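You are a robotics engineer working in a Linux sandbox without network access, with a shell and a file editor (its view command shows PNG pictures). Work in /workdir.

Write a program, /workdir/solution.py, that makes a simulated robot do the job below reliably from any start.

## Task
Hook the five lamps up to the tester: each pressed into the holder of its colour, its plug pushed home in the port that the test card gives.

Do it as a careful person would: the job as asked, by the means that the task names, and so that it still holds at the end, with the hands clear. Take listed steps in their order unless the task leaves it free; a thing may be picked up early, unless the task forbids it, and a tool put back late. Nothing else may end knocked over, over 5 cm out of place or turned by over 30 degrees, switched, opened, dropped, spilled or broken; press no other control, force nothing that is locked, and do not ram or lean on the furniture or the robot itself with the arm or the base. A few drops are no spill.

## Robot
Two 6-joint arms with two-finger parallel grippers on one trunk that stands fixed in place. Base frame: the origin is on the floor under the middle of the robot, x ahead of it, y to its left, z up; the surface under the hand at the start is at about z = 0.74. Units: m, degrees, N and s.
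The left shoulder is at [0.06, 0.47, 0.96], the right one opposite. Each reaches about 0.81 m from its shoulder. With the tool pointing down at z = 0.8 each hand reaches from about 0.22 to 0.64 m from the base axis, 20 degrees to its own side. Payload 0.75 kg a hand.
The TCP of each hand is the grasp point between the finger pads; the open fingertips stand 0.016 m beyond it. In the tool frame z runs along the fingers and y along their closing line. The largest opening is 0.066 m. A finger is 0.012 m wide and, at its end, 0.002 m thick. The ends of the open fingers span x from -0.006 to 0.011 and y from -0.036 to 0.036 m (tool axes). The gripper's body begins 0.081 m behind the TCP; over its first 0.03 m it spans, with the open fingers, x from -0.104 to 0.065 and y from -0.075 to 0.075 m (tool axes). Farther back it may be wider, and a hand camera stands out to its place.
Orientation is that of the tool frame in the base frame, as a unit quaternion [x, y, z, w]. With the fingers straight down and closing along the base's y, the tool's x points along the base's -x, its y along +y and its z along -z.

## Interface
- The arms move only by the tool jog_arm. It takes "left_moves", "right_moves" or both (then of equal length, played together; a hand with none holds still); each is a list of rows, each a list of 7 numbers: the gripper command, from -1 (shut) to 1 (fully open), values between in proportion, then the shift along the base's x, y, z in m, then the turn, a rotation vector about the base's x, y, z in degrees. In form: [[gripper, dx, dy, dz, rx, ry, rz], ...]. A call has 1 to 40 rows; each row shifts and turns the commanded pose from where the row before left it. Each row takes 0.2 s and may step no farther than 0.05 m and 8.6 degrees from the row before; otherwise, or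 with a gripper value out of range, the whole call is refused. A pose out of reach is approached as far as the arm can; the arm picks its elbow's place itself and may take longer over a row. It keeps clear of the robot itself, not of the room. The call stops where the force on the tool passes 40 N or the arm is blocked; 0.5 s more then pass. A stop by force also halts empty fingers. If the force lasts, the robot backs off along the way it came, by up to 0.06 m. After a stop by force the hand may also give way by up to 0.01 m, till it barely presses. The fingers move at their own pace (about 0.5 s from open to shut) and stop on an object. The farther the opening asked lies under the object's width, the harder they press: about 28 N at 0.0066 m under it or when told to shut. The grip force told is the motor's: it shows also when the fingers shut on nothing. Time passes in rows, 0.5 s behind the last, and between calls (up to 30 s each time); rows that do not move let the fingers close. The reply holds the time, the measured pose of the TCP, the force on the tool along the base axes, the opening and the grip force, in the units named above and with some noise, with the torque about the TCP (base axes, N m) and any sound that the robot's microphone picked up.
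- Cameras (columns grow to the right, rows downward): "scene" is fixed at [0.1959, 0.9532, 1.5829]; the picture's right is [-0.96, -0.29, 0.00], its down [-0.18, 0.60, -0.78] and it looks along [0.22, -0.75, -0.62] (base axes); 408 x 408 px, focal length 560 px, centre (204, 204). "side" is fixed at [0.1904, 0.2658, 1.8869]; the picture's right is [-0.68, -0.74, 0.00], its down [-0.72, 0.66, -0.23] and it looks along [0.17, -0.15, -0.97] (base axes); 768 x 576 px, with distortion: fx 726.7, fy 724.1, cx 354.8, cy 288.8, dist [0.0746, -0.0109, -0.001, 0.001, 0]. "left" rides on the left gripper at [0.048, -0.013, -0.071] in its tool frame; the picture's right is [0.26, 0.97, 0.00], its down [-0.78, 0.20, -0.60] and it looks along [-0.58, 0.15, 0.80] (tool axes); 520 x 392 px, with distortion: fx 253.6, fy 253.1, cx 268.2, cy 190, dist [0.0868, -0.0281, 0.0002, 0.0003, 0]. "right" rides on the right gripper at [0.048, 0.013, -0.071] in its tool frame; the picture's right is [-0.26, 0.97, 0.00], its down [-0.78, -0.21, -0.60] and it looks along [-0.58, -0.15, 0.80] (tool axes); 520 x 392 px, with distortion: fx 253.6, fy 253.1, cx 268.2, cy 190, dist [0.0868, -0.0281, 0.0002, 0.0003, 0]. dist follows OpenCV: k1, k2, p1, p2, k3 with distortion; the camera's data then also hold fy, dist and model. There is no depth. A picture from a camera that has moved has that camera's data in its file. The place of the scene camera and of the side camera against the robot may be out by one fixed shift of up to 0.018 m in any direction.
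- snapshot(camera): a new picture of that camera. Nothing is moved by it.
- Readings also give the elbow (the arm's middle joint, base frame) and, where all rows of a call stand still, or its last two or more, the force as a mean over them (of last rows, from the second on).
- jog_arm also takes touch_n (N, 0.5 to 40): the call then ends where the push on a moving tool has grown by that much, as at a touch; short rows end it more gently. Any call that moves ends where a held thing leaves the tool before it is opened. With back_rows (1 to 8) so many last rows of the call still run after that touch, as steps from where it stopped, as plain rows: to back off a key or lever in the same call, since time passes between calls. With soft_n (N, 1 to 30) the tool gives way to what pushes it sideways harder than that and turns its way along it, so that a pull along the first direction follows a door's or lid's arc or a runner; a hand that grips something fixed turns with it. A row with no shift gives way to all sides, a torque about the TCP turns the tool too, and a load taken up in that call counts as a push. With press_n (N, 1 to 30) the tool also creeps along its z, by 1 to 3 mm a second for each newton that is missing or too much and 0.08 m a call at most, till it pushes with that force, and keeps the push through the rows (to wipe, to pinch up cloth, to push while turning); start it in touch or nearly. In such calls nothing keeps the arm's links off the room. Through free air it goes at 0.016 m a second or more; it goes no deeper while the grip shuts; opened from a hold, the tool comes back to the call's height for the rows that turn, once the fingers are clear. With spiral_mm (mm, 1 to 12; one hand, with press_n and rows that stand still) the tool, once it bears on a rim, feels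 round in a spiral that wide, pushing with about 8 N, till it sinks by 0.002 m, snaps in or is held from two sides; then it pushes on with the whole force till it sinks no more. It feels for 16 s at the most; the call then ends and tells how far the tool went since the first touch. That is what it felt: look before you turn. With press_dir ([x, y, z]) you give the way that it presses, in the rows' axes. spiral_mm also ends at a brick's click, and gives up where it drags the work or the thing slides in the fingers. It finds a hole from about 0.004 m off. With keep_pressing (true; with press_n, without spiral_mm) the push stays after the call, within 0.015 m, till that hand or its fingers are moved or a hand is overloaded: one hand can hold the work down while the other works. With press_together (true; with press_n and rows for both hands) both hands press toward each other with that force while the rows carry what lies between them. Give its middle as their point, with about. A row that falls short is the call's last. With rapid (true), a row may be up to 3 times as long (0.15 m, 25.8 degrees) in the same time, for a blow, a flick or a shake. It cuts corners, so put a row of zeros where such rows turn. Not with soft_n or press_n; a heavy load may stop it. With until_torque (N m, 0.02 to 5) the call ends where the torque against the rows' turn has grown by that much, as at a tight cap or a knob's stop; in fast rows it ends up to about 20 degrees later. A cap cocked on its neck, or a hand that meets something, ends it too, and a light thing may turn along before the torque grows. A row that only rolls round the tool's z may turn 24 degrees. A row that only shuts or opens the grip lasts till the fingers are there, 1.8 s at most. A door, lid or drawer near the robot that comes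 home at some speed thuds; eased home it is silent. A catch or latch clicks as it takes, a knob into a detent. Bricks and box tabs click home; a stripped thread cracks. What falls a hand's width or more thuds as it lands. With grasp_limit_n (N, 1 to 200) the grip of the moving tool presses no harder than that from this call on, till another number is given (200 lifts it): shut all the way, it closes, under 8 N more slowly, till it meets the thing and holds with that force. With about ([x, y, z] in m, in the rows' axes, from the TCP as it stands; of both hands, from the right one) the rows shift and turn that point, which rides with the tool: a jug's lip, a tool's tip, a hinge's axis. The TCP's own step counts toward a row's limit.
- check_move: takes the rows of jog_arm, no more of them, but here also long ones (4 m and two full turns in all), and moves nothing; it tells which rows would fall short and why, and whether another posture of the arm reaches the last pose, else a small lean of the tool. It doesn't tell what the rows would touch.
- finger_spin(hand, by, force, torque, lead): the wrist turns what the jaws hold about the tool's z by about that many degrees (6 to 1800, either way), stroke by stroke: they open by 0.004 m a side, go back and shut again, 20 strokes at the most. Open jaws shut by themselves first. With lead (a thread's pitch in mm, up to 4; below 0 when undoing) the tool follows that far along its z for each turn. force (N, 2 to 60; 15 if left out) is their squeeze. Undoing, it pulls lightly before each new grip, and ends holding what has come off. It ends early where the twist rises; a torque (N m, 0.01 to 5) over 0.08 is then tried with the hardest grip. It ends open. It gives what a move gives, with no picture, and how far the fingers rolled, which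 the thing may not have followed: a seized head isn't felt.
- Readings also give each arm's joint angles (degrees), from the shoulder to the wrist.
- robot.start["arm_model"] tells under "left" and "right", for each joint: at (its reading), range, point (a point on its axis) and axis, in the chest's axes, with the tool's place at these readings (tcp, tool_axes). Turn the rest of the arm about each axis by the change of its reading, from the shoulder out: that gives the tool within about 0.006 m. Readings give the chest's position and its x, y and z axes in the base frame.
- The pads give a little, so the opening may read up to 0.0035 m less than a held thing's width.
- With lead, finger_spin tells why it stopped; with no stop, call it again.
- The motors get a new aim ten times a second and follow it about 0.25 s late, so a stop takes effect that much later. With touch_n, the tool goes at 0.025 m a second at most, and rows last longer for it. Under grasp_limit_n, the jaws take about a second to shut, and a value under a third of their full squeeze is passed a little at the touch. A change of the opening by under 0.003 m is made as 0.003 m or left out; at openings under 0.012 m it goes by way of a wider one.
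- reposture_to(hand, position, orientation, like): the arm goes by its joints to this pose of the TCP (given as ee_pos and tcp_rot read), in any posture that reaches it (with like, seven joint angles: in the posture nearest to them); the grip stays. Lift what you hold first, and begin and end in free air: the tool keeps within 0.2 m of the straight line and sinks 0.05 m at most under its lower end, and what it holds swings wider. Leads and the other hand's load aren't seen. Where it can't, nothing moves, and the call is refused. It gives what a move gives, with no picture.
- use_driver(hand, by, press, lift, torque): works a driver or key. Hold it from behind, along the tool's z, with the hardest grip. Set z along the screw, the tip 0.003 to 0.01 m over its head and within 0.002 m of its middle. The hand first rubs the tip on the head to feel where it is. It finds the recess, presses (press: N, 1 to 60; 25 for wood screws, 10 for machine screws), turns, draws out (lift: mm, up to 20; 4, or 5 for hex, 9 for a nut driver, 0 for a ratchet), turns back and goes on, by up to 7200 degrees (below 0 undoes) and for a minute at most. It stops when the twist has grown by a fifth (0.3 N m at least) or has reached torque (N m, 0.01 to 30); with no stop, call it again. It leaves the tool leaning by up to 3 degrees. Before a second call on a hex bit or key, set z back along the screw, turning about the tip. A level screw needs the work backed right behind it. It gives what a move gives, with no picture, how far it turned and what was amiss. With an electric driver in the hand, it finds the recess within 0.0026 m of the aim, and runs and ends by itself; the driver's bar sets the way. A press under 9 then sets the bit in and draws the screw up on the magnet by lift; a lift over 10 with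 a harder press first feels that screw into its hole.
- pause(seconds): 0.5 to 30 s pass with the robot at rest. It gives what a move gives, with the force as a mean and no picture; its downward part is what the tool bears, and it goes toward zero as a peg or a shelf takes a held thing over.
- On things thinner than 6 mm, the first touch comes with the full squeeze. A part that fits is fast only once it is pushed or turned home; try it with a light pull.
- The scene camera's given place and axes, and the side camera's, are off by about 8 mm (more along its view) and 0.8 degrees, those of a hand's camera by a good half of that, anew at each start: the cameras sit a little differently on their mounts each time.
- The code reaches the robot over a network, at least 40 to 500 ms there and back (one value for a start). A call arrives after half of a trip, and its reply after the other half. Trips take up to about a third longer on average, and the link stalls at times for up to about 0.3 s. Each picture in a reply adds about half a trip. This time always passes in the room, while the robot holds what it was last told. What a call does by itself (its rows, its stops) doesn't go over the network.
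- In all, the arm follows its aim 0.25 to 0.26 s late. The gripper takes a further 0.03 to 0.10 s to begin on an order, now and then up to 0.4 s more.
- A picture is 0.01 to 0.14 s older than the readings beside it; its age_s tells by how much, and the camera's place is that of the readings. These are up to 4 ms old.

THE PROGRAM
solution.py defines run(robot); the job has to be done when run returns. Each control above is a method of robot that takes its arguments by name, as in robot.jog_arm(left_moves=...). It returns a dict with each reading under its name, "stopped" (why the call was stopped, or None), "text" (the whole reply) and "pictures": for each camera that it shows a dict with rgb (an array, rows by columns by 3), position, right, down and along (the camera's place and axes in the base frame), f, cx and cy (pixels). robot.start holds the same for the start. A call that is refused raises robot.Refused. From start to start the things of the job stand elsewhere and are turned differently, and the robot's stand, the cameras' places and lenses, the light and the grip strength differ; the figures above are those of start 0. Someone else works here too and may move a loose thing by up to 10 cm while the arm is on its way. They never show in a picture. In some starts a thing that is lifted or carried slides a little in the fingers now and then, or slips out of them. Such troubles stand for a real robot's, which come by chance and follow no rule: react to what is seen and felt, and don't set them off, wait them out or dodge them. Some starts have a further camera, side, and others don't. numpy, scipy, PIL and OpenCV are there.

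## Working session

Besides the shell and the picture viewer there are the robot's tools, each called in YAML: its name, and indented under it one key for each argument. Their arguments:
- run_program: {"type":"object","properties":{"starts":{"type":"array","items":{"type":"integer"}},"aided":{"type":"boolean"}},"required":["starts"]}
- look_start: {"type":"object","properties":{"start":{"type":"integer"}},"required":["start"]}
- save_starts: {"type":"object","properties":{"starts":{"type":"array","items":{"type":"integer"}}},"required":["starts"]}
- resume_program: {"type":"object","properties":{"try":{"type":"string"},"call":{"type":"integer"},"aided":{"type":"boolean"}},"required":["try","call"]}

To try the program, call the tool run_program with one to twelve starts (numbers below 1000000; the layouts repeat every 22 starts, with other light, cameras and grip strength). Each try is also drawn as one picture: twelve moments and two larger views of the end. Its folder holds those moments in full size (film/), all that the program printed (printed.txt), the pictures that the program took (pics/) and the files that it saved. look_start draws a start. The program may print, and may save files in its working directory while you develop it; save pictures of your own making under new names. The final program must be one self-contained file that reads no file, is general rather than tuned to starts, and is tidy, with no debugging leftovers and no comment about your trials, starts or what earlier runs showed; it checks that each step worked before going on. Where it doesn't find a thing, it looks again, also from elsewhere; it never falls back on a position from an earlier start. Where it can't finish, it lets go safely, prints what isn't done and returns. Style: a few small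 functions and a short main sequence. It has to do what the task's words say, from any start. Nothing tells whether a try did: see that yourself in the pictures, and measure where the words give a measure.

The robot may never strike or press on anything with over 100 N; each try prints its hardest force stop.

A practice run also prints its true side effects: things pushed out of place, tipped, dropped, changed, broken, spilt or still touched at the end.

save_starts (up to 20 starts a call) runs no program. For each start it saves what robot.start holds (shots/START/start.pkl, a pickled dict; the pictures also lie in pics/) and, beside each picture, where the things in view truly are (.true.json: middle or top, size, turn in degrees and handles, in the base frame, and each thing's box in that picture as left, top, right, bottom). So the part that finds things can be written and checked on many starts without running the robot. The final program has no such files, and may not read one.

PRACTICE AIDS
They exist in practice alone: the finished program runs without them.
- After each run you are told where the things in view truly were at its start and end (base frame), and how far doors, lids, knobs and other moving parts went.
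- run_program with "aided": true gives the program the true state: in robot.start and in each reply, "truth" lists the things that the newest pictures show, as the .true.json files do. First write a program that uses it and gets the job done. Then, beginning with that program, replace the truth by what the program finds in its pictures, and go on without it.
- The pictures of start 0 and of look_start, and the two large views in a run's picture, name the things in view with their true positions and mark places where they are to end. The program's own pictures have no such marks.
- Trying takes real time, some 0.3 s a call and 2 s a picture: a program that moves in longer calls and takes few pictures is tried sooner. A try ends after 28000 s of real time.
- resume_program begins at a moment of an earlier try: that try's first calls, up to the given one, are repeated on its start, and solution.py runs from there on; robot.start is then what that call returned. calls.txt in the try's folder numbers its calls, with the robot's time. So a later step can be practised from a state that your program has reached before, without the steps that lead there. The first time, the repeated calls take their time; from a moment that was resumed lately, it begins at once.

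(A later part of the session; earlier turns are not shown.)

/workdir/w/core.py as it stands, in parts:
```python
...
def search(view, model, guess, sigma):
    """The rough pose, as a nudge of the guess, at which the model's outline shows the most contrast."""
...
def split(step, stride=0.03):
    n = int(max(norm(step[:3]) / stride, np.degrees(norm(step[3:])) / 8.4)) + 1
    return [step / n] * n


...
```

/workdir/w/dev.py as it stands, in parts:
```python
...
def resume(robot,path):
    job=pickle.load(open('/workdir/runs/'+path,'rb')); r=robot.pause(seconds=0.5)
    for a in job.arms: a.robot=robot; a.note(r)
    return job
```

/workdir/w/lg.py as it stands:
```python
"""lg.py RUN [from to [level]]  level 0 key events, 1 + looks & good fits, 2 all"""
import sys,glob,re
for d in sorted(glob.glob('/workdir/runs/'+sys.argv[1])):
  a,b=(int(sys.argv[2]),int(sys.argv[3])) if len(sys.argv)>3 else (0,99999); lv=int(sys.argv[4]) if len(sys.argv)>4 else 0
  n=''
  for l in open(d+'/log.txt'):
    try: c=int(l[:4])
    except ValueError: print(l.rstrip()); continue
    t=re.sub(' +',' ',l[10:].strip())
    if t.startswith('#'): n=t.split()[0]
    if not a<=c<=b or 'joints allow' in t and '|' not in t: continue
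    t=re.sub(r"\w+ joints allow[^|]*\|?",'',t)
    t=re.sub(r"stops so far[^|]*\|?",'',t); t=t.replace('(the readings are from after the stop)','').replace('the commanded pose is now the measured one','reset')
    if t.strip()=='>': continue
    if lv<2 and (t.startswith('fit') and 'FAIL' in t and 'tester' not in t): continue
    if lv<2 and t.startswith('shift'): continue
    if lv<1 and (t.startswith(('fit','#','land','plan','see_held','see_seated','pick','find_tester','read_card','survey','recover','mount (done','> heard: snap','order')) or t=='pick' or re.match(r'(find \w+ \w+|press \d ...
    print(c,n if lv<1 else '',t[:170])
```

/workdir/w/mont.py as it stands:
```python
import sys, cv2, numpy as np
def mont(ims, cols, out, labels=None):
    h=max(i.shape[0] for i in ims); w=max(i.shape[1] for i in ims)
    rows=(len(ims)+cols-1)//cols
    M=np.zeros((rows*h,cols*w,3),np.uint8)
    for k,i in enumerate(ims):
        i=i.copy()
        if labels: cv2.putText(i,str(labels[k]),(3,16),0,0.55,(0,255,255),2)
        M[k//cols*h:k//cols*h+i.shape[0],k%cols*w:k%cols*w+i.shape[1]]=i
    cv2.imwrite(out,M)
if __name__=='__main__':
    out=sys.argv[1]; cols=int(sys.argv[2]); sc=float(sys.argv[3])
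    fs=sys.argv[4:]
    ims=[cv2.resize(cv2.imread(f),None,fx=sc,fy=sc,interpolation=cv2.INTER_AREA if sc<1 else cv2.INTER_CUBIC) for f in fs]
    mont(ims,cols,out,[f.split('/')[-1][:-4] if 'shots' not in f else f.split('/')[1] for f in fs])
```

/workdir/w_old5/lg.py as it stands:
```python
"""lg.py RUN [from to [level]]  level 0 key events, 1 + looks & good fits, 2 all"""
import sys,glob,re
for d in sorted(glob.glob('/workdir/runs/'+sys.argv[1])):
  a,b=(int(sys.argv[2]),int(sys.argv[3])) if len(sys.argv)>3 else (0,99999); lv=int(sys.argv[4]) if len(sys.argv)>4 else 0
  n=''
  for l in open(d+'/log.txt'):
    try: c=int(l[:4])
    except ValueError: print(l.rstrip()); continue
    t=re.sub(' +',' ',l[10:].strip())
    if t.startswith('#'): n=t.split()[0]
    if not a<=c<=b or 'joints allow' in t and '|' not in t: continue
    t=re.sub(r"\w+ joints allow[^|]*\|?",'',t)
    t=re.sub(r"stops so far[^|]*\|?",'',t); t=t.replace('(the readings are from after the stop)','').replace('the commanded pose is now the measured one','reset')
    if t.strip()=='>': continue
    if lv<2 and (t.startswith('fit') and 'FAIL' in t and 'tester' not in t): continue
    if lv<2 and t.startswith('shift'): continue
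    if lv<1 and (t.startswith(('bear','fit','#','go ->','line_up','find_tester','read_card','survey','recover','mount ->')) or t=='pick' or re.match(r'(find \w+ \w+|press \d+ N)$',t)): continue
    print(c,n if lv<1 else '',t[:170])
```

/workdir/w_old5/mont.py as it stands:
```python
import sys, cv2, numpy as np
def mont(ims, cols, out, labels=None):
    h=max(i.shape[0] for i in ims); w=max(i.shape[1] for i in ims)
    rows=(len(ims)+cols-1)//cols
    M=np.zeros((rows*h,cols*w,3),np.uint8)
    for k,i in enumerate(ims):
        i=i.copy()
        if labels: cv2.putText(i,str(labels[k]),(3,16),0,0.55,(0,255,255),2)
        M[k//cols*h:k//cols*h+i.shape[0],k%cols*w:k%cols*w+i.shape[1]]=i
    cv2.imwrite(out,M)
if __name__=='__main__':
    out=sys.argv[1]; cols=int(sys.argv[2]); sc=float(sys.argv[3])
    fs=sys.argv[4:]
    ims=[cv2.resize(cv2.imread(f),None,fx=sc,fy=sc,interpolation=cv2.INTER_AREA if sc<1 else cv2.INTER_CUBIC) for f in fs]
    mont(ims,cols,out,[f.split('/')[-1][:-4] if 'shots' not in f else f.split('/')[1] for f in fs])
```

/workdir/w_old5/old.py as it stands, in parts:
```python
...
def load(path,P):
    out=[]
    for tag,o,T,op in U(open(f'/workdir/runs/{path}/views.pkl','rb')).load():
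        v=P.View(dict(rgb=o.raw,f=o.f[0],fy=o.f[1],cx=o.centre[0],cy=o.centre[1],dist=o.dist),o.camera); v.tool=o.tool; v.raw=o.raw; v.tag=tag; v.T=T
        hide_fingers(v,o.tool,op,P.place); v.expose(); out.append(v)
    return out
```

```bash
cd /workdir && python3 w/lg.py '027_start3' 0 520 0 | cut -c1-150 | head -70
```

```text
18 #7 mount =========== orange lamp
20 #8 approach -> left cost 0.61 angle 120 rolls -20,-10 goal (0,96,2 h0 e-90)
39 #12 push SNAP 9.5N (-1.8 -0.2 -0.8) (11.9 -0.3 -1.9) 13 (14.0 -0.8 -1.1) q44,70 slip 0,0
41 #12 mount =========== orange plug
43 #13 find -> (362,13,744 h-108 e0) true [0.362, 0.043, 0.746] tilt 90 rel [-165. -3. -22.]
46 #14 approach -> left cost 0.80 angle 30 rolls 0,0 goal (-56,0,-29 h0 e0)
68 #17 push SNAP 14.5N (-2.4 0.1 0.7) (5.0 1.1 0.3) 5 6 6 (6.6 1.5 0.2) q46,77 slip -1,-3
70 #17 mount =========== white lamp
79 #21 !! SETBACK the white lamp could not be made out
81 #22 find -> (529,362,762 h-47 e-88) true [0.517, 0.368, 0.774] tilt 0
89 #26 !! SETBACK the white lamp could not be made out
91 #27 find -> (529,362,763 h-37 e-88) true [0.517, 0.368, 0.774] tilt 0
99 #31 !! SETBACK the white lamp could not be made out
101 #32 find -> (529,362,763 h-47 e-88) true [0.517, 0.368, 0.774] tilt 0
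109 #36 !! SETBACK the white lamp could not be made out
111 #37 find -> (529,362,763 h-38 e-88) true [0.517, 0.368, 0.774] tilt 0
119 #41 !! SETBACK the white lamp could not be made out
121 #42 find -> (528,361,764 h-46 e-88) true [0.517, 0.368, 0.774] tilt 0
129 #46 !! SETBACK the white lamp could not be made out
131 #47 find -> (529,362,763 h-49 e-88) true [0.517, 0.368, 0.774] tilt 0
139 #51 !! SETBACK the white lamp could not be made out
139 #51 mount =========== white plug
153 #57 find -> (249,222,742 h-85 e-1) true [0.246, 0.254, 0.746] tilt 90
155 #58 approach -> left cost 4.19 angle 180 rolls -180,-180 goal (-140,0,-49 h50 e0)
158 #59 > left hand out of reach, approached as far as the arm can: row 8 (row 8: the arm would meet the robot's body; short by 0.005 m and 0.0 degree
159 #59 > left hand out of reach, approached as far as the arm can: row 8 (row 8: the arm would meet the robot's body; short by 0.005 m and 0.0 degree
160 #59 > left hand out of reach, approached as far as the arm can: row 8 (row 8: the arm would meet the robot's body; short by 0.005 m and 0.0 degree
161 #59 > left hand out of reach, approached as far as the arm can: row 8 (row 8: the arm would meet the robot's body; short by 0.005 m and 0.0 degree
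161 #59 !! SETBACK the fingers did not get round the white plug
163 #60 find -> (250,222,743 h-83 e-1) true [0.246, 0.254, 0.746] tilt 90
169 #63 approach -> left cost 3.69 angle 180 rolls -180,-180 goal (-140,0,-49 h50 e0)
172 #64 > left hand out of reach, approached as far as the arm can: row 7 (row 7: the arm would meet the robot's body; short by 0.004 m and 0.0 degree
173 #64 > left hand out of reach, approached as far as the arm can: row 7 (row 7: the arm would meet the robot's body; short by 0.004 m and 0.0 degree
174 #64 > left hand out of reach, approached as far as the arm can: row 7 (row 7: the arm would meet the robot's body; short by 0.004 m and 0.0 degree
175 #64 > left hand out of reach, approached as far as the arm can: row 7 (row 7: the arm would meet the robot's body; short by 0.004 m and 0.0 degree
175 #64 !! SETBACK the fingers did not get round the white plug
177 #65 find -> (251,222,743 h-83 e-1) true [0.246, 0.254, 0.746] tilt 90
183 #68 approach -> left cost 4.23 angle 180 rolls -180,-180 goal (-140,0,-49 h50 e0)
186 #69 > left hand out of reach, approached as far as the arm can: row 7 (row 7: the arm would meet the robot's body; short by 0.005 m and 0.0 degree
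187 #69 > left hand out of reach, approached as far as the arm can: row 7 (row 7: the arm would meet the robot's body; short by 0.005 m and 0.0 degree
188 #69 > left hand out of reach, approached as far as the arm can: row 6 (row 6: the arm would meet the robot's body; short by 0.003 m and 0.0 degree
189 #69 > left hand out of reach, approached as far as the arm can: row 7 (row 7: the arm would meet the robot's body; short by 0.004 m and 0.0 degree
189 #69 !! SETBACK the fingers did not get round the white plug
191 #70 find -> (250,222,744 h-83 e-2) true [0.246, 0.254, 0.746] tilt 90
195 #72 approach -> left cost 6.58 angle 0 rolls 0,0 goal (-140,0,-49 h50 e0)
198 #73 > left hand out of reach, approached as far as the arm can: row 8 (row 8: the arm would meet the robot's body; short by 0.005 m and 0.0 degree
199 #73 > left hand out of reach, approached as far as the arm can: row 8 (row 8: the arm would meet the robot's body; short by 0.005 m and 0.0 degree
200 #73 > left hand out of reach, approached as far as the arm can: row 8 (row 8: the arm would meet the robot's body; short by 0.005 m and 0.0 degree
201 #73 > left hand out of reach, approached as far as the arm can: row 8 (row 8: the arm would meet the robot's body; short by 0.005 m and 0.0 degree
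201 #73 !! SETBACK the fingers did not get round the white plug
203 #74 find -> (248,221,745 h-85 e1) true [0.246, 0.254, 0.746] tilt 90
209 #77 approach -> left cost 4.65 angle 180 rolls -180,-180 goal (-140,0,-49 h50 e0)
212 #78 > left hand out of reach, approached as far as the arm can: row 7 (row 7: the arm would meet the robot's body; short by 0.005 m and 0.0 degree
213 #78 > left hand out of reach, approached as far as the arm can: row 7 (row 7: the arm would meet the robot's body; short by 0.004 m and 0.0 degree
214 #78 > left hand out of reach, approached as far as the arm can: row 7 (row 7: the arm would meet the robot's body; short by 0.005 m and 0.0 degree
215 #78 > left hand out of reach, approached as far as the arm can: row 7 (row 7: the arm would meet the robot's body; short by 0.005 m and 0.0 degree
215 #78 !! SETBACK the fingers did not get round the white plug
217 #79 find -> (249,222,744 h-86 e-2) true [0.246, 0.254, 0.746] tilt 90
225 #83 approach -> left cost 7.34 angle 0 rolls 0,0 goal (-140,0,-49 h50 e0)
228 #84 > left hand out of reach, approached as far as the arm can: row 8 (row 8: the arm would meet the robot's body; short by 0.005 m and 0.0 degree
229 #84 > left hand out of reach, approached as far as the arm can: row 8 (row 8: the arm would meet the robot's body; short by 0.004 m and 0.0 degree
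230 #84 > left hand out of reach, approached as far as the arm can: row 8 (row 8: the arm would meet the robot's body; short by 0.005 m and 0.0 degree
231 #84 > left hand out of reach, approached as far as the arm can: row 8 (row 8: the arm would meet the robot's body; short by 0.005 m and 0.0 degree
231 #84 !! SETBACK the fingers did not get round the white plug
233 #85 find -> (248,221,746 h-84 e1) true [0.246, 0.254, 0.746] tilt 90
239 #88 approach -> left cost 4.89 angle 180 rolls -180,-180 goal (-140,0,-49 h50 e0)
242 #89 > left hand out of reach, approached as far as the arm can: row 7 (row 7: the arm would meet the robot's body; short by 0.005 m and 0.0 degree
243 #89 > left hand out of reach, approached as far as the arm can: row 7 (row 7: the arm would meet the robot's body; short by 0.005 m and 0.0 degree
244 #89 > left hand out of reach, approached as far as the arm can: row 7 (row 7: the arm would meet the robot's body; short by 0.005 m and 0.0 degree
245 #89 > left hand out of reach, approached as far as the arm can: row 7 (row 7: the arm would meet the robot's body; short by 0.005 m and 0.0 degree
```

```bash
cd /workdir
tail -qn1 runs/027*/log.txt; ls runs/027_start3/looks | wc -l; nproc; stat -c '%y %n' runs/027*/looks/001.pkl runs/027*/log.txt | cut -c12-19,36-
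cat > w/ls.py <<'E'
"""ls.py RUN [from to]: one line per mount"""
import sys,glob,re
for d in sorted(glob.glob('/workdir/runs/'+sys.argv[1])):
  a,b=(int(sys.argv[2]),int(sys.argv[3])) if len(sys.argv)>3 else (0,99999); print('\n##',d[-11:],end=''); n=''; last=None
  for l in open(d+'/log.txt'):
    try: c=int(l[:4])
    except ValueError: print(l.rstrip()); continue
    t=re.sub(' +',' ',l[10:].strip()); o=None
    if t.startswith('#'): n=t.split()[0]
    if not a<=c<=b: continue
    w=t.split()
    if t.startswith('mount ='): o=f'\n{c}{n} {w[2]} {w[3]}:'
    elif t.startswith('approach'): g=re.search(r'goal \((-?\d+),(-?\d+)',t); o=f"{w[2][0].upper()}{float(w[4]):.1f}/{w[6]}"+('>tab' if int(g[1])<-100 else f'>{3-round(int(g[2])/48)}')
    elif t.startswith('push'): o=w[1]+w[2][:-3]
    elif 'SETBACK' in t: o=n+'!'+' '.join(w[-3:])+';'
    elif 'out of reach' in t: o='body' if 'body' in t else 'reach'; o=None if last==o else o
    elif t.startswith(('check ->','cpu','Traceback')): o='\n'+str(c)+' '+t
    if o: print(o,end=' '); last=o
E
python3 w/ls.py '027*' 0 1150 | cut -c1-420
```

```text
1972  4410 cpu 1140
2142  4556 cpu 998
2076  5718 cpu 1240
810
2
07:22:48 runs/027_start10/looks/001.pkl
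07:22:46 runs/027_start3/looks/001.pkl
07:22:47 runs/027_start5/looks/001.pkl
09:30:08 runs/027_start10/log.txt
09:50:21 runs/027_start3/log.txt
10:24:49 runs/027_start5/log.txt

## 027_start10
23#9 white lamp: L3.1/135>1 in4 R0.6/115>3 #16!in the fingers; R2.6/180>tab #19!arm was stopped; R1.0/145>3 SNAP12 
107#25 white plug: R0.6/30>5 #29!in the fingers; R1.1/25>5 #34!in the fingers; R1.1/30>5 R1.2/25>5 R1.1/25>5 R1.0/30>5 R0.9/30>5 
267#63 green lamp: R3.5/135>5 R2.0/165>tab #76!from near by; R2.1/180>tab R0.6/135>5 R1.1/150>5 SNAP9 
366#90 green plug: R0.8/25>4 FAIL4 FAIL19 R1.8/20>4 #102!in the fingers; R1.5/20>4 R1.1/20>4 #108!arm was stopped; R1.1/20>4 SNAP14 
490#114 blue lamp: R0.8/115>4 SNAP7 
514#119 blue plug: R0.7/25>2 FAIL19 FAIL19 FAIL19 R0.7/25>2 FAIL19 FAIL4 FAIL4 FAIL19 R0.8/30>2 FAIL19 FAIL19 FAIL22 FAIL19 FAIL17 #157!in the fingers; R1.4/25>2 R0.7/30>2 FAIL19 FAIL19 FAIL19 FAIL19 FAIL4 FAIL4 R1.0/30>2 FAIL19 FAIL19 FAIL22 FAIL19 FAIL4 FAIL4 R1.1/25>2 FAIL19 FAIL4 FAIL17 FAIL4 FAIL19 FAIL17 
1069#205 red lamp: R1.2/115>2 SNAP9 
1092#209 red plug: R2.2/25>1 R2.2/25>1 #218!the red plug; R2.4/25>1 
## /027_start3
18#7 orange lamp: L0.6/120>1 SNAP9 
41#12 orange plug: L0.8/30>3 SNAP14 
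70#17 white lamp: #21!be made out; #26!be made out; #31!be made out; #36!be made out; #41!be made out; #46!be made out; #51!be made out; 
139#51 white plug: L4.2/180>tab body #59!the white plug; L3.7/180>tab body #64!the white plug; L4.2/180>tab body #69!the white plug; L6.6/0>tab body #73!the white plug; L4.7/180>tab body #78!the white plug; L7.3/0>tab body #84!the white plug; L4.9/180>tab body #89!the white plug; 
245#89 green lamp: L2.0/140>5 SNAP7 
270#95 green plug: L1.7/25>4 FAIL19 FAIL19 FAIL19 FAIL22 FAIL22 FAIL22 L1.7/30>4 FAIL22 FAIL22 FAIL4 FAIL22 FAIL22 FAIL22 R1.6/30>4 FAIL19 FAIL19 FAIL17 FAIL4 SNAP17 
582#139 blue lamp: R1.9/135>4 SNAP4 
604#143 blue plug: R1.4/30>2 FAIL7 FAIL12 FAIL7 FAIL7 FAIL4 FAIL14 R2.0/30>2 FAIL12 FAIL22 FAIL22 FAIL4 FAIL17 FAIL24 R2.4/30>2 FAIL7 FAIL14 FAIL14 FAIL12 FAIL22 FAIL24 R2.4/30>2 FAIL32 FAIL2 FAIL12 FAIL4 reach FAIL4 R2.5/30>2 FAIL12 FAIL14 FAIL17 FAIL22 FAIL22 FAIL24 R2.5/30>2 FAIL4 FAIL14 FAIL14 FAIL4 R2.6/30>2 
## /027_start5
60#24 white lamp: L0.9/115>3 #27!in the fingers; R2.0/135>3 FAIL4 SNAP14 
124#35 white plug: L2.8/195>tab R1.2/25>5 #41!in the fingers; body L2.7/195>tab #44!from near by; L2.6/195>tab #47!arm was stopped; L2.6/195>tab #54!be made out; L0.8/25>5 #62!in the fingers; body 
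246#62 green lamp: L1.6/135>5 SNAP9 
271#67 green plug: L0.8/25>4 FAIL24 body L2.5/0>tab L0.9/25>4 FAIL19 FAIL4 FAIL4 FAIL4 FAIL4 FAIL4 L1.1/25>4 FAIL4 FAIL4 FAIL4 FAIL4 FAIL19 FAIL4 L1.3/25>4 FAIL4 FAIL4 FAIL19 FAIL4 FAIL4 FAIL4 L1.2/25>4 FAIL19 FAIL4 FAIL4 FAIL4 FAIL4 FAIL4 L1.1/25>4 FAIL4 FAIL19 FAIL4 FAIL19 FAIL19 FAIL4 
737#141 blue lamp: R0.8/115>4 FAIL22 FAIL22 FAIL17 FAIL19 FAIL17 FAIL22 R1.1/140>4 FAIL24 #160!in the fingers; #162!where it was; #177!was not found; #192!was not found; #207!was not found; #216!where it was; 
1046#216 blue plug: R2.4/170>tab #220!was not gripped; R2.5/170>tab #224!arm was stopped; #226!the blue plug; #228!the blue plug; #230!the blue plug; #232!the blue plug; #234!the blue plug; 
1088#234 red lamp: R1.4/135>2 #236!was not gripped; R1.3/135>2 #239!was not gripped; #244!be made out; R2.0/135>2 SNAP7 
1142#249 red plug: R1.1/30>1 
```

```bash
cd /workdir && for d in runs/021* runs/026* runs/019*; do echo $d $(stat -c '%y' $d/looks/001.pkl $d/log.txt | cut -c12-19) $(tail -n1 $d/log.txt); done; for d in runs/014*; do echo $d $(stat -c '%y' $d/views.pkl $(ls $d/pics/* | head -1) | cut -c12-19); done; python3 - <<'E'
import os,glob,re
d='/workdir/runs/027_start3'
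L=[(int(l[:4]),int(l[5:10]),int(re.search(r'#(\d+)',l)[1])) for l in open(d+'/log.txt') if ' look ' in l]
t0=None
for c,t,n in L[:90:8]:
    m=os.path.getmtime(f'{d}/looks/{n:03d}.pkl'); t0=t0 or m; print(c,t,n,round(m-t0))
E
python3 w/lg.py '027_start3' 270 600 0 | grep push | cut -c1-130; python3 w/lg.py '027_start10' 366 640 0 | grep push | cut -c1-130
```

```text
runs/021_start3 06:20:49 06:30:09 448 444 cpu 47
runs/026_start10 06:48:57 07:15:19 676 1034 cpu 73
runs/026_start3 06:48:55 07:05:19 513 701 cpu 36
runs/019_start19 05:38:11 05:53:43 337 719 cpu 157
runs/019_start3 05:38:10 05:43:20 119 230 cpu 45
runs/014_start0 03:20:54 00:00:00
runs/014_start1 03:20:44 00:00:00
runs/014_start10 03:20:46 00:00:00
runs/014_start12 03:20:55 00:00:00
runs/014_start14 03:20:58 00:00:00
runs/014_start17 03:21:09 00:00:00
runs/014_start20 03:20:46 00:00:00
runs/014_start3 03:20:56 00:00:00
runs/014_start4 03:20:46 00:00:00
runs/014_start5 03:21:08 00:00:00
3 4 1 0
23 63 9 56
60 124 17 141
87 206 25 220
103 272 33 284
119 336 41 341
135 404 49 406
153 462 57 457
177 550 65 532
197 641 73 621
221 733 81 702
241 822 89 788
300 #101 push FAIL 19.5N (-2.2 0.1 1.0) (5.0 1.1 -0.3) 6 6 7 7 12 (17.0 -1.6 1.1) q47,74 slip 2,-1
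317 #103 push FAIL 19.5N (-2.0 0.7 0.6) (5.3 1.1 0.1) 6 7 7 9 12 (17.1 -2.0 0.9) q48,74 slip 1,4
332 #105 push FAIL 19.5N (-1.8 0.1 0.4) (5.7 1.5 -0.3) 6 7 8 11 15 (19.8 -2.9 0.2) q50,71 slip 1,6
348 #107 push FAIL 22.0N (-2.4 1.3 0.1) (4.7 0.9 0.3) 5 6 6 8 11 14 (20.3 -2.6 1.7) q52,68 slip 1,6
364 #109 push FAIL 22.0N (-1.9 0.5 -0.2) (4.8 0.6 -0.2) 5 6 7 9 10 15 (20.8 -3.2 1.1) q54,64 slip 0,9
380 #111 push FAIL 22.0N (-1.5 -0.1 1.4) (4.6 0.3 1.3) 5 6 8 9 12 15 (21.2 -3.0 2.7) q57,59 slip 1,10
417 #117 push FAIL 22.0N (-1.9 1.2 0.7) (5.0 0.9 -0.0) 6 6 7 8 11 14 (17.7 -1.2 -0.2) q58,58 slip -9,2
433 #119 push FAIL 22.0N (-3.4 0.1 0.7) (4.9 1.2 0.1) 6 6 7 8 11 14 (19.1 -1.4 -0.0) q60,55 slip -9,3
442 #121 push FAIL 4.5N (-1.4 -0.8 -0.4) (1.8 -3.9 -1.2) q62,50 slip -9,2
457 #122 push FAIL 22.0N (-1.9 1.6 -0.5) (4.9 1.3 0.3) 6 6 7 8 10 13 (17.2 -1.1 0.2) q62,51 slip -8,2
473 #124 push FAIL 22.0N (-1.6 1.1 -1.4) (5.0 0.8 -0.5) 6 7 7 9 11 14 (18.5 -1.7 -0.1) q63,49 slip -8,2
489 #126 push FAIL 22.0N (-2.7 0.4 2.2) (4.2 0.3 -0.3) 5 6 6 7 10 13 (17.8 -1.1 -0.1) q63,46 slip -9,1
524 #131 push FAIL 19.5N (-2.1 1.0 1.2) (4.5 -0.3 -0.2) 5 6 6 7 13 (21.7 -5.4 0.7) q49,73 slip 0,1
539 #133 push FAIL 19.5N (-2.5 -0.0 0.6) (6.0 -1.1 -0.8) 6 7 8 10 15 (21.1 -5.4 0.0) q50,70 slip -0,3
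557 #136 push FAIL 17.0N (-1.8 0.2 0.2) (5.6 -1.1 -1.5) 6 7 8 10 (11.4 -1.9 -1.5) q51,69 slip -0,5
568 #138 push FAIL 4.5N (-2.2 1.7 -0.1) (2.7 2.3 -2.3) q50,70 slip -1,5
580 #139 push SNAP 17.0N (-2.3 0.8 -1.2) (5.9 -0.1 -0.9) 6 7 9 10 (13.2 -1.1 -0.5) q50,72 slip -1,6
392 #96 push FAIL 4.5N (-2.4 0.4 -0.1) (3.8 1.6 -1.4) q28,116 slip -14,5
405 #97 push FAIL 19.5N (-2.9 0.5 0.8) (6.0 1.1 0.6) 6 7 7 9 12 (17.3 -1.0 1.0) q28,115 slip -14,4
488 #114 push SNAP 14.5N (-1.9 0.4 0.1) (5.3 1.8 0.3) 6 6 7 (10.1 2.7 1.1) q26,113 slip 4,-3
512 #119 push SNAP 7.0N (-2.7 -0.3 -0.7) (11.7 -1.4 -1.1) (13.0 -1.6 -0.3) q27,98 slip -1,-1
541 #125 push FAIL 19.5N (-3.2 0.4 0.4) (5.2 1.7 -0.6) 6 7 8 10 15 (21.8 9.8 -0.1) q39,90 slip -6,-2
556 #127 push FAIL 19.5N (-1.4 0.4 0.8) (6.3 2.4 -2.0) 8 8 9 12 15 (19.6 8.4 -1.6) q40,88 slip -7,1
572 #129 push FAIL 19.5N (-2.0 -0.1 0.0) (6.5 0.9 1.2) 7 7 7 10 15 (21.5 8.7 4.7) q41,87 slip -7,4
609 #136 push FAIL 19.5N (-1.8 0.5 0.8) (4.9 1.6 0.8) 6 7 7 10 12 (18.0 7.9 5.7) q43,81 slip 6,-5
620 #139 push FAIL 4.5N (-1.6 0.2 0.8) (3.6 2.8 0.7) q44,77 slip 3,-7
627 #140 push FAIL 4.5N (-1.5 -0.4 -0.8) (4.2 1.9 -1.2) q44,78 slip 4,-10
```

```bash
cd /workdir
python3 - <<'E'
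import cv2,sys,numpy as np
sys.path.insert(0,'/workdir/w')
from mont import mont
L=[('10',16),('10',29),('10',34),('5',27),('5',41),('5',44),('10',102),('10',96),('3',117)]
mont([cv2.imread(f'/workdir/runs/027_start{s}/looks/{n:03d}.jpg')[100:560,280:780] for s,n in L],3,'/workdir/w/m2.png',[f'{s}:{n}' for s,n in L])
E
python3 w/lg.py '027_start10' 23 107 0 | cut -c1-140;  python3 w/lg.py '027_start3' 70 79 1 | grep -v fit | cut -c1-100
```

```text
23 #9 mount =========== white lamp
26 #10 approach -> left cost 3.15 angle 135 rolls 0,20 goal (0,96,2 h0 e-90)
45 #13 push in 4.5N (-1.4 0.3 -1.1) (11.8 -0.4 -2.4) q57,51 slip -0,-1
50 #14 approach -> right cost 0.62 angle 115 rolls -20,-10 goal (0,0,2 h0 e-90)
59 #16 !! SETBACK the white lamp does not show in the fingers
60 #16 set_down
67 #17 find -> (319,-223,746 h12 e-3) true [0.332, -0.227, 0.751] tilt 90
69 #18 approach -> right cost 2.56 angle 180 rolls -180,-180 goal (-140,-80,-44 h-50 e0)
75 #19 set_down
80 #19 > stopped in row 1 (right hand): the force on the tool passed its limit at 52 N ; reset
80 #19 !! SETBACK the right arm was stopped
82 #20 find -> (305,-230,749 h-57 e-4) true [0.316, -0.226, 0.751] tilt 90
84 #21 approach -> right cost 1.01 angle 145 rolls -180,10 goal (0,0,2 h0 e-90)
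105 #25 push SNAP 12.0N (-2.0 -0.5 -1.3) (9.5 -1.3 -2.1) 10 13 (14.4 -1.5 -0.6) q36,100 slip 4,-0
107 #25 mount =========== white plug
70  mount =========== white lamp
70  plan -> left cost 1.42 angle 115 rolls 40,30 goal (0,0,2 h0 e-90)
73  #18 look left [485. 382. 868.] [ 4. 13. 117. 32. 31. -61.]
73  plan -> left cost 1.35 angle 130 rolls -10,0 goal (0,0,2 h0 e-90)
75  #19 look left [455. 363. 861.] [ 28. 10. 132. -86. 26. 115.]
75  plan -> left cost 1.39 angle 115 rolls 40,30 goal (0,0,2 h0 e-90)
77  #20 look left [472. 374. 870.] [ 6. 12. 117. 29. 34. -56.]
77  plan -> left cost 1.35 angle 130 rolls -10,0 goal (0,0,2 h0 e-90)
79  #21 look left [457. 363. 859.] [ 27. 11. 131. -84. 25. 112.]
79  plan -> left cost 1.38 angle 115 rolls 40,30 goal (0,0,2 h0 e-90)
79  !! SETBACK the white lamp could not be made out
79  recover
79  find white lamp
```

View /workdir/w/m2.png

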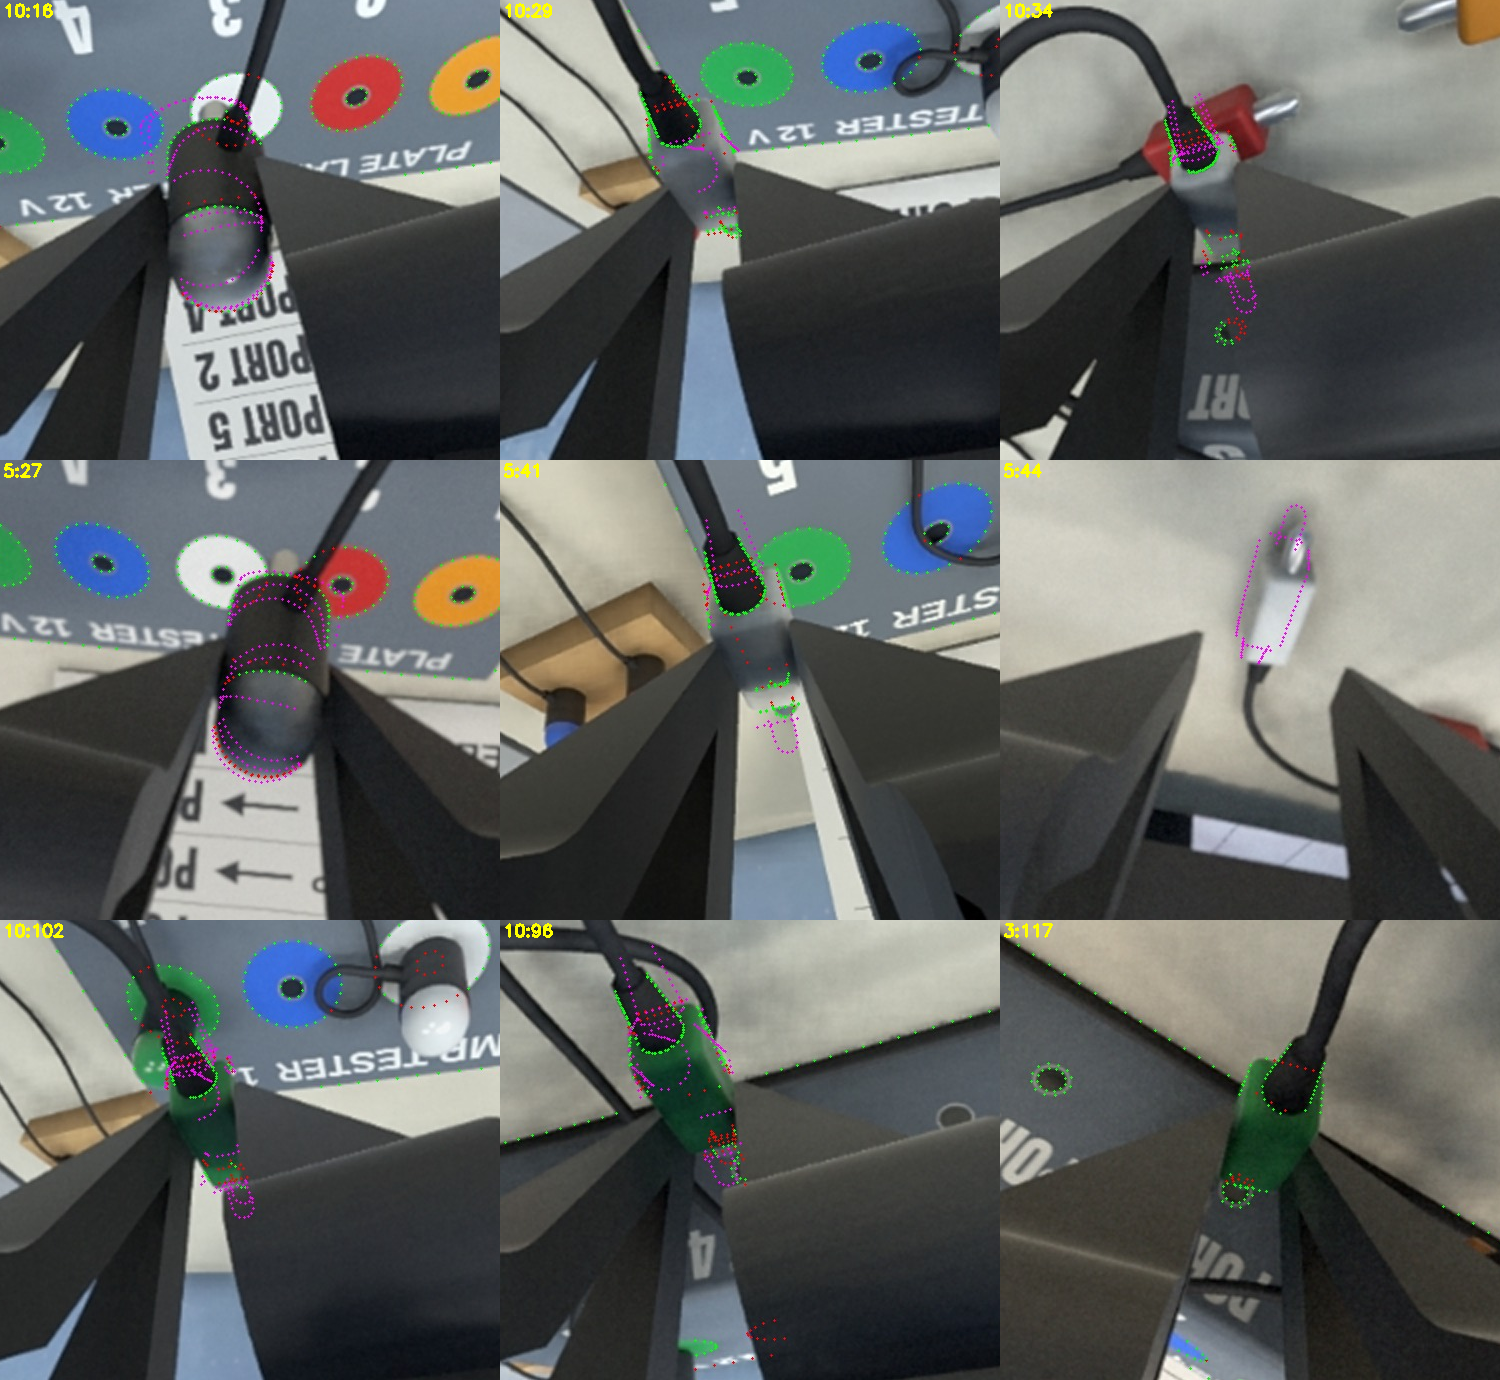

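```bash
cd /workdir && python3 - <<'E'
import pickle
d=pickle.load(open('runs/027_start10/looks/096.pkl','rb'))
for k in ('green lamp plug','lamp tester'): print(d['truth'].get(k))
E
python3 w/lg.py '027_start10' 366 392 1 | grep -v "fit tester" | cut -c1-130; python3 w/lg.py '027_start3' 392 417 1 | grep -v "fit tester" | cut -c1-130
```

```text
{'name': 'green lamp plug', 'centre': [0.394, -0.206, 0.767], 'size': [0.012, 0.012, 0.046], 'yaw': -2.0, 'tilt': 92, 'foot_top_z': [0.761, 0.774]}
{'name': 'lamp tester', 'centre': [0.49, -0.167, 0.768], 'size': [0.26, 0.11, 0.055], 'yaw': -96.0, 'tilt': 0, 'foot_top_z': [0.74, 0.795]}
366  mount =========== green plug
366  find green plug
368  #91 look right [260. -88. 935.] [ 66. 15. 95. -10. 66. 71.]
368  fit green plug 0.79 (274,-42,741 h152 e2) d[-6.8 -3.3 -4.9 -4.8 -2.2 -3.7]
368  find -> (274,-42,741 h152 e2) true [0.297, -0.054, 0.746] tilt 90
368  plan -> right cost 0.81 angle 25 rolls 0,0 goal (-56,-48,-29 h0 e0)
370  #92 look right [319. -73. 839.] [ 46. 36. 84. 29. 69. -122.]
370  fit green plug 0.61 (278,-30,745 h155 e4) d[-1.6 -1.7 -0.7 -2.4 -4.4 -1.1]
370  plan -> right cost 0.83 angle 25 rolls 0,0 goal (-56,-48,-29 h0 e0)
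370  approach -> right cost 0.83 angle 25 rolls 0,0 goal (-56,-48,-29 h0 e0)
371  land -> off [-3.6 4.4 0.7 0.2 -0.3 0.6]
372  #93 look right [312. -50. 789.] [ 48. 45. 79. 32. 67. -123.]
372  fit green plug 0.62 (278,-34,747 h155 e5) d[-1.0 4.1 2.0 0.4 -0.3 -0.3]
376  land -> off [0.2 3.2 -2.9 -0.1 -0.3 0.4]
377  pick -> opening 0.0112 off [-1.1 0.0 2.9 0.0 0.0 0.0]
381  #94 look right [ 401. -219. 886.] [ 44. 13. 111. -23. 45. 70.]
381  fit green plug 0.52 (405,-220,868 h-9 e-13) d[-12.9 -0.7 2.2 -0.2 -5.1 1.8]
381  see_held -> [-12.4 -0.7 1.6 -0.0 8.9 1.8]
384  land -> off [0.4 0.4 0.1 0.3 -0.0 0.2]
385  #95 look right [ 396. -202. 782.] [ 50. 28. 117. -58. 32. 115.]
385  fit green plug 0.62 (403,-203,767 h-12 e1) d[-0.5 0.2 2.3 0.1 -3.8 0.0]
385  fit green plug 0.66 (402,-203,768 h-12 e2) d[-0.6 0.2 -0.4 0.1 9.1 -0.1]
385  see_held -> [-12.8 -0.5 4.8 0.2 4.0 1.7]
386  land -> off [0.8 -0.2 -0.6 -0.1 0.0 -0.4]
387  #96 look right [ 400. -216. 777.] [ 47. 27. 117. -51. 29. 105.]
387  fit green plug 0.62 (405,-217,763 h-13 e-3) d[-0.8 0.2 0.3 -0.0 1.0 -0.4]
387  fit green plug 0.62 (405,-217,766 h-13 e4) d[-0.3 0.3 0.1 0.0 7.9 -0.1]
387  fit green plug 0.59 (405,-217,762 h-12 e-4) d[-0.9 0.2 2.8 0.0 -11.5 -0.4]
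387  see_held -> [-13.7 -0.3 5.2 0.1 5.0 1.3]
392  push FAIL 4.5N (-2.4 0.4 -0.1) (3.8 1.6 -1.4) q28,116 slip -14,5
393  #113 look left [377. 40. 848.] [ 60. 32. 88. -23. 43. 50.]
393  fit green plug 0.80 (416,30,746 h-23 e-6) d[1.5 -2.2 0.3 3.5 6.3 0.7]
393  plan -> left cost 1.70 angle 30 rolls 0,-20 goal (-56,-48,-29 h0 e0)
393  approach -> left cost 1.70 angle 30 rolls 0,-20 goal (-56,-48,-29 h0 e0)
395  land -> off [0.0 1.3 -0.1 0.7 -0.4 -0.4]
396  #114 look left [388. 38. 795.] [ 58. 40. 86. -25. 39. 52.]
396  fit green plug 0.75 (416,32,747 h-24 e-7) d[-1.4 1.4 0.1 1.0 0.5 -1.2]
397  land -> off [0.3 -0.1 0.1 0.3 0.3 0.1]
398  pick -> opening 0.0109 off [0.0 0.0 -0.2 0.0 0.0 0.0]
401  #115 look left [473. -36. 913.] [ 55. 42. 62. -23. 41. 73.]
401  fit green plug 0.64 (487,-41,901 h-1 e2) d[-5.0 0.2 3.4 -0.0 0.8 -0.3]
401  fit green plug 0.67 (486,-40,901 h-0 e4) d[-5.1 0.2 1.6 -0.2 13.0 -0.7]
401  fit green plug 0.55 (486,-43,896 h-6 e-9) d[-5.6 0.3 0.1 0.0 -0.9 -0.6]
401  see_held -> [-5.8 0.2 3.9 -0.1 -1.0 -0.7]
404  land -> off [-0.2 -0.5 0.5 0.3 0.1 -0.6]
405  #116 look left [470. -62. 787.] [ 57. 58. 56. -28. 35. 82.]
405  fit green plug 0.78 (481,-66,776 h1 e-0) d[-1.8 -0.3 1.1 -0.1 2.4 0.5]
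405  see_held -> [-7.6 -0.0 5.0 -0.2 1.4 -0.2]
406  land -> off [-0.4 0.4 -0.8 0.3 0.0 0.1]
407  #117 look left [466. -61. 784.] [ 58. 57. 59. -34. 32. 88.]
407  fit green plug 0.77 (476,-66,774 h-0 e1) d[-0.9 -0.1 0.3 -0.0 0.8 0.2]
407  see_held -> [-8.5 -0.1 5.3 -0.2 2.2 -0.0]
417  push FAIL 22.0N (-1.9 1.2 0.7) (5.0 0.9 -0.0) 6 6 7 8 11 14 (17.7 -1.2 -0.2) q58,58 slip -9,2
```

```bash
cd /workdir && python3 - <<'E'
import cv2,sys,numpy as np
sys.path.insert(0,'/workdir/w')
from mont import mont
L=[('10',92),('10',93),('10',94),('3',113),('3',114),('3',115)]
mont([cv2.imread(f'/workdir/runs/027_start{s}/looks/{n:03d}.jpg')[60:520,280:780] for s,n in L],3,'/workdir/w/m2.png',[f'{s}:{n}' for s,n in L])
E
```

```text
(no output)
```

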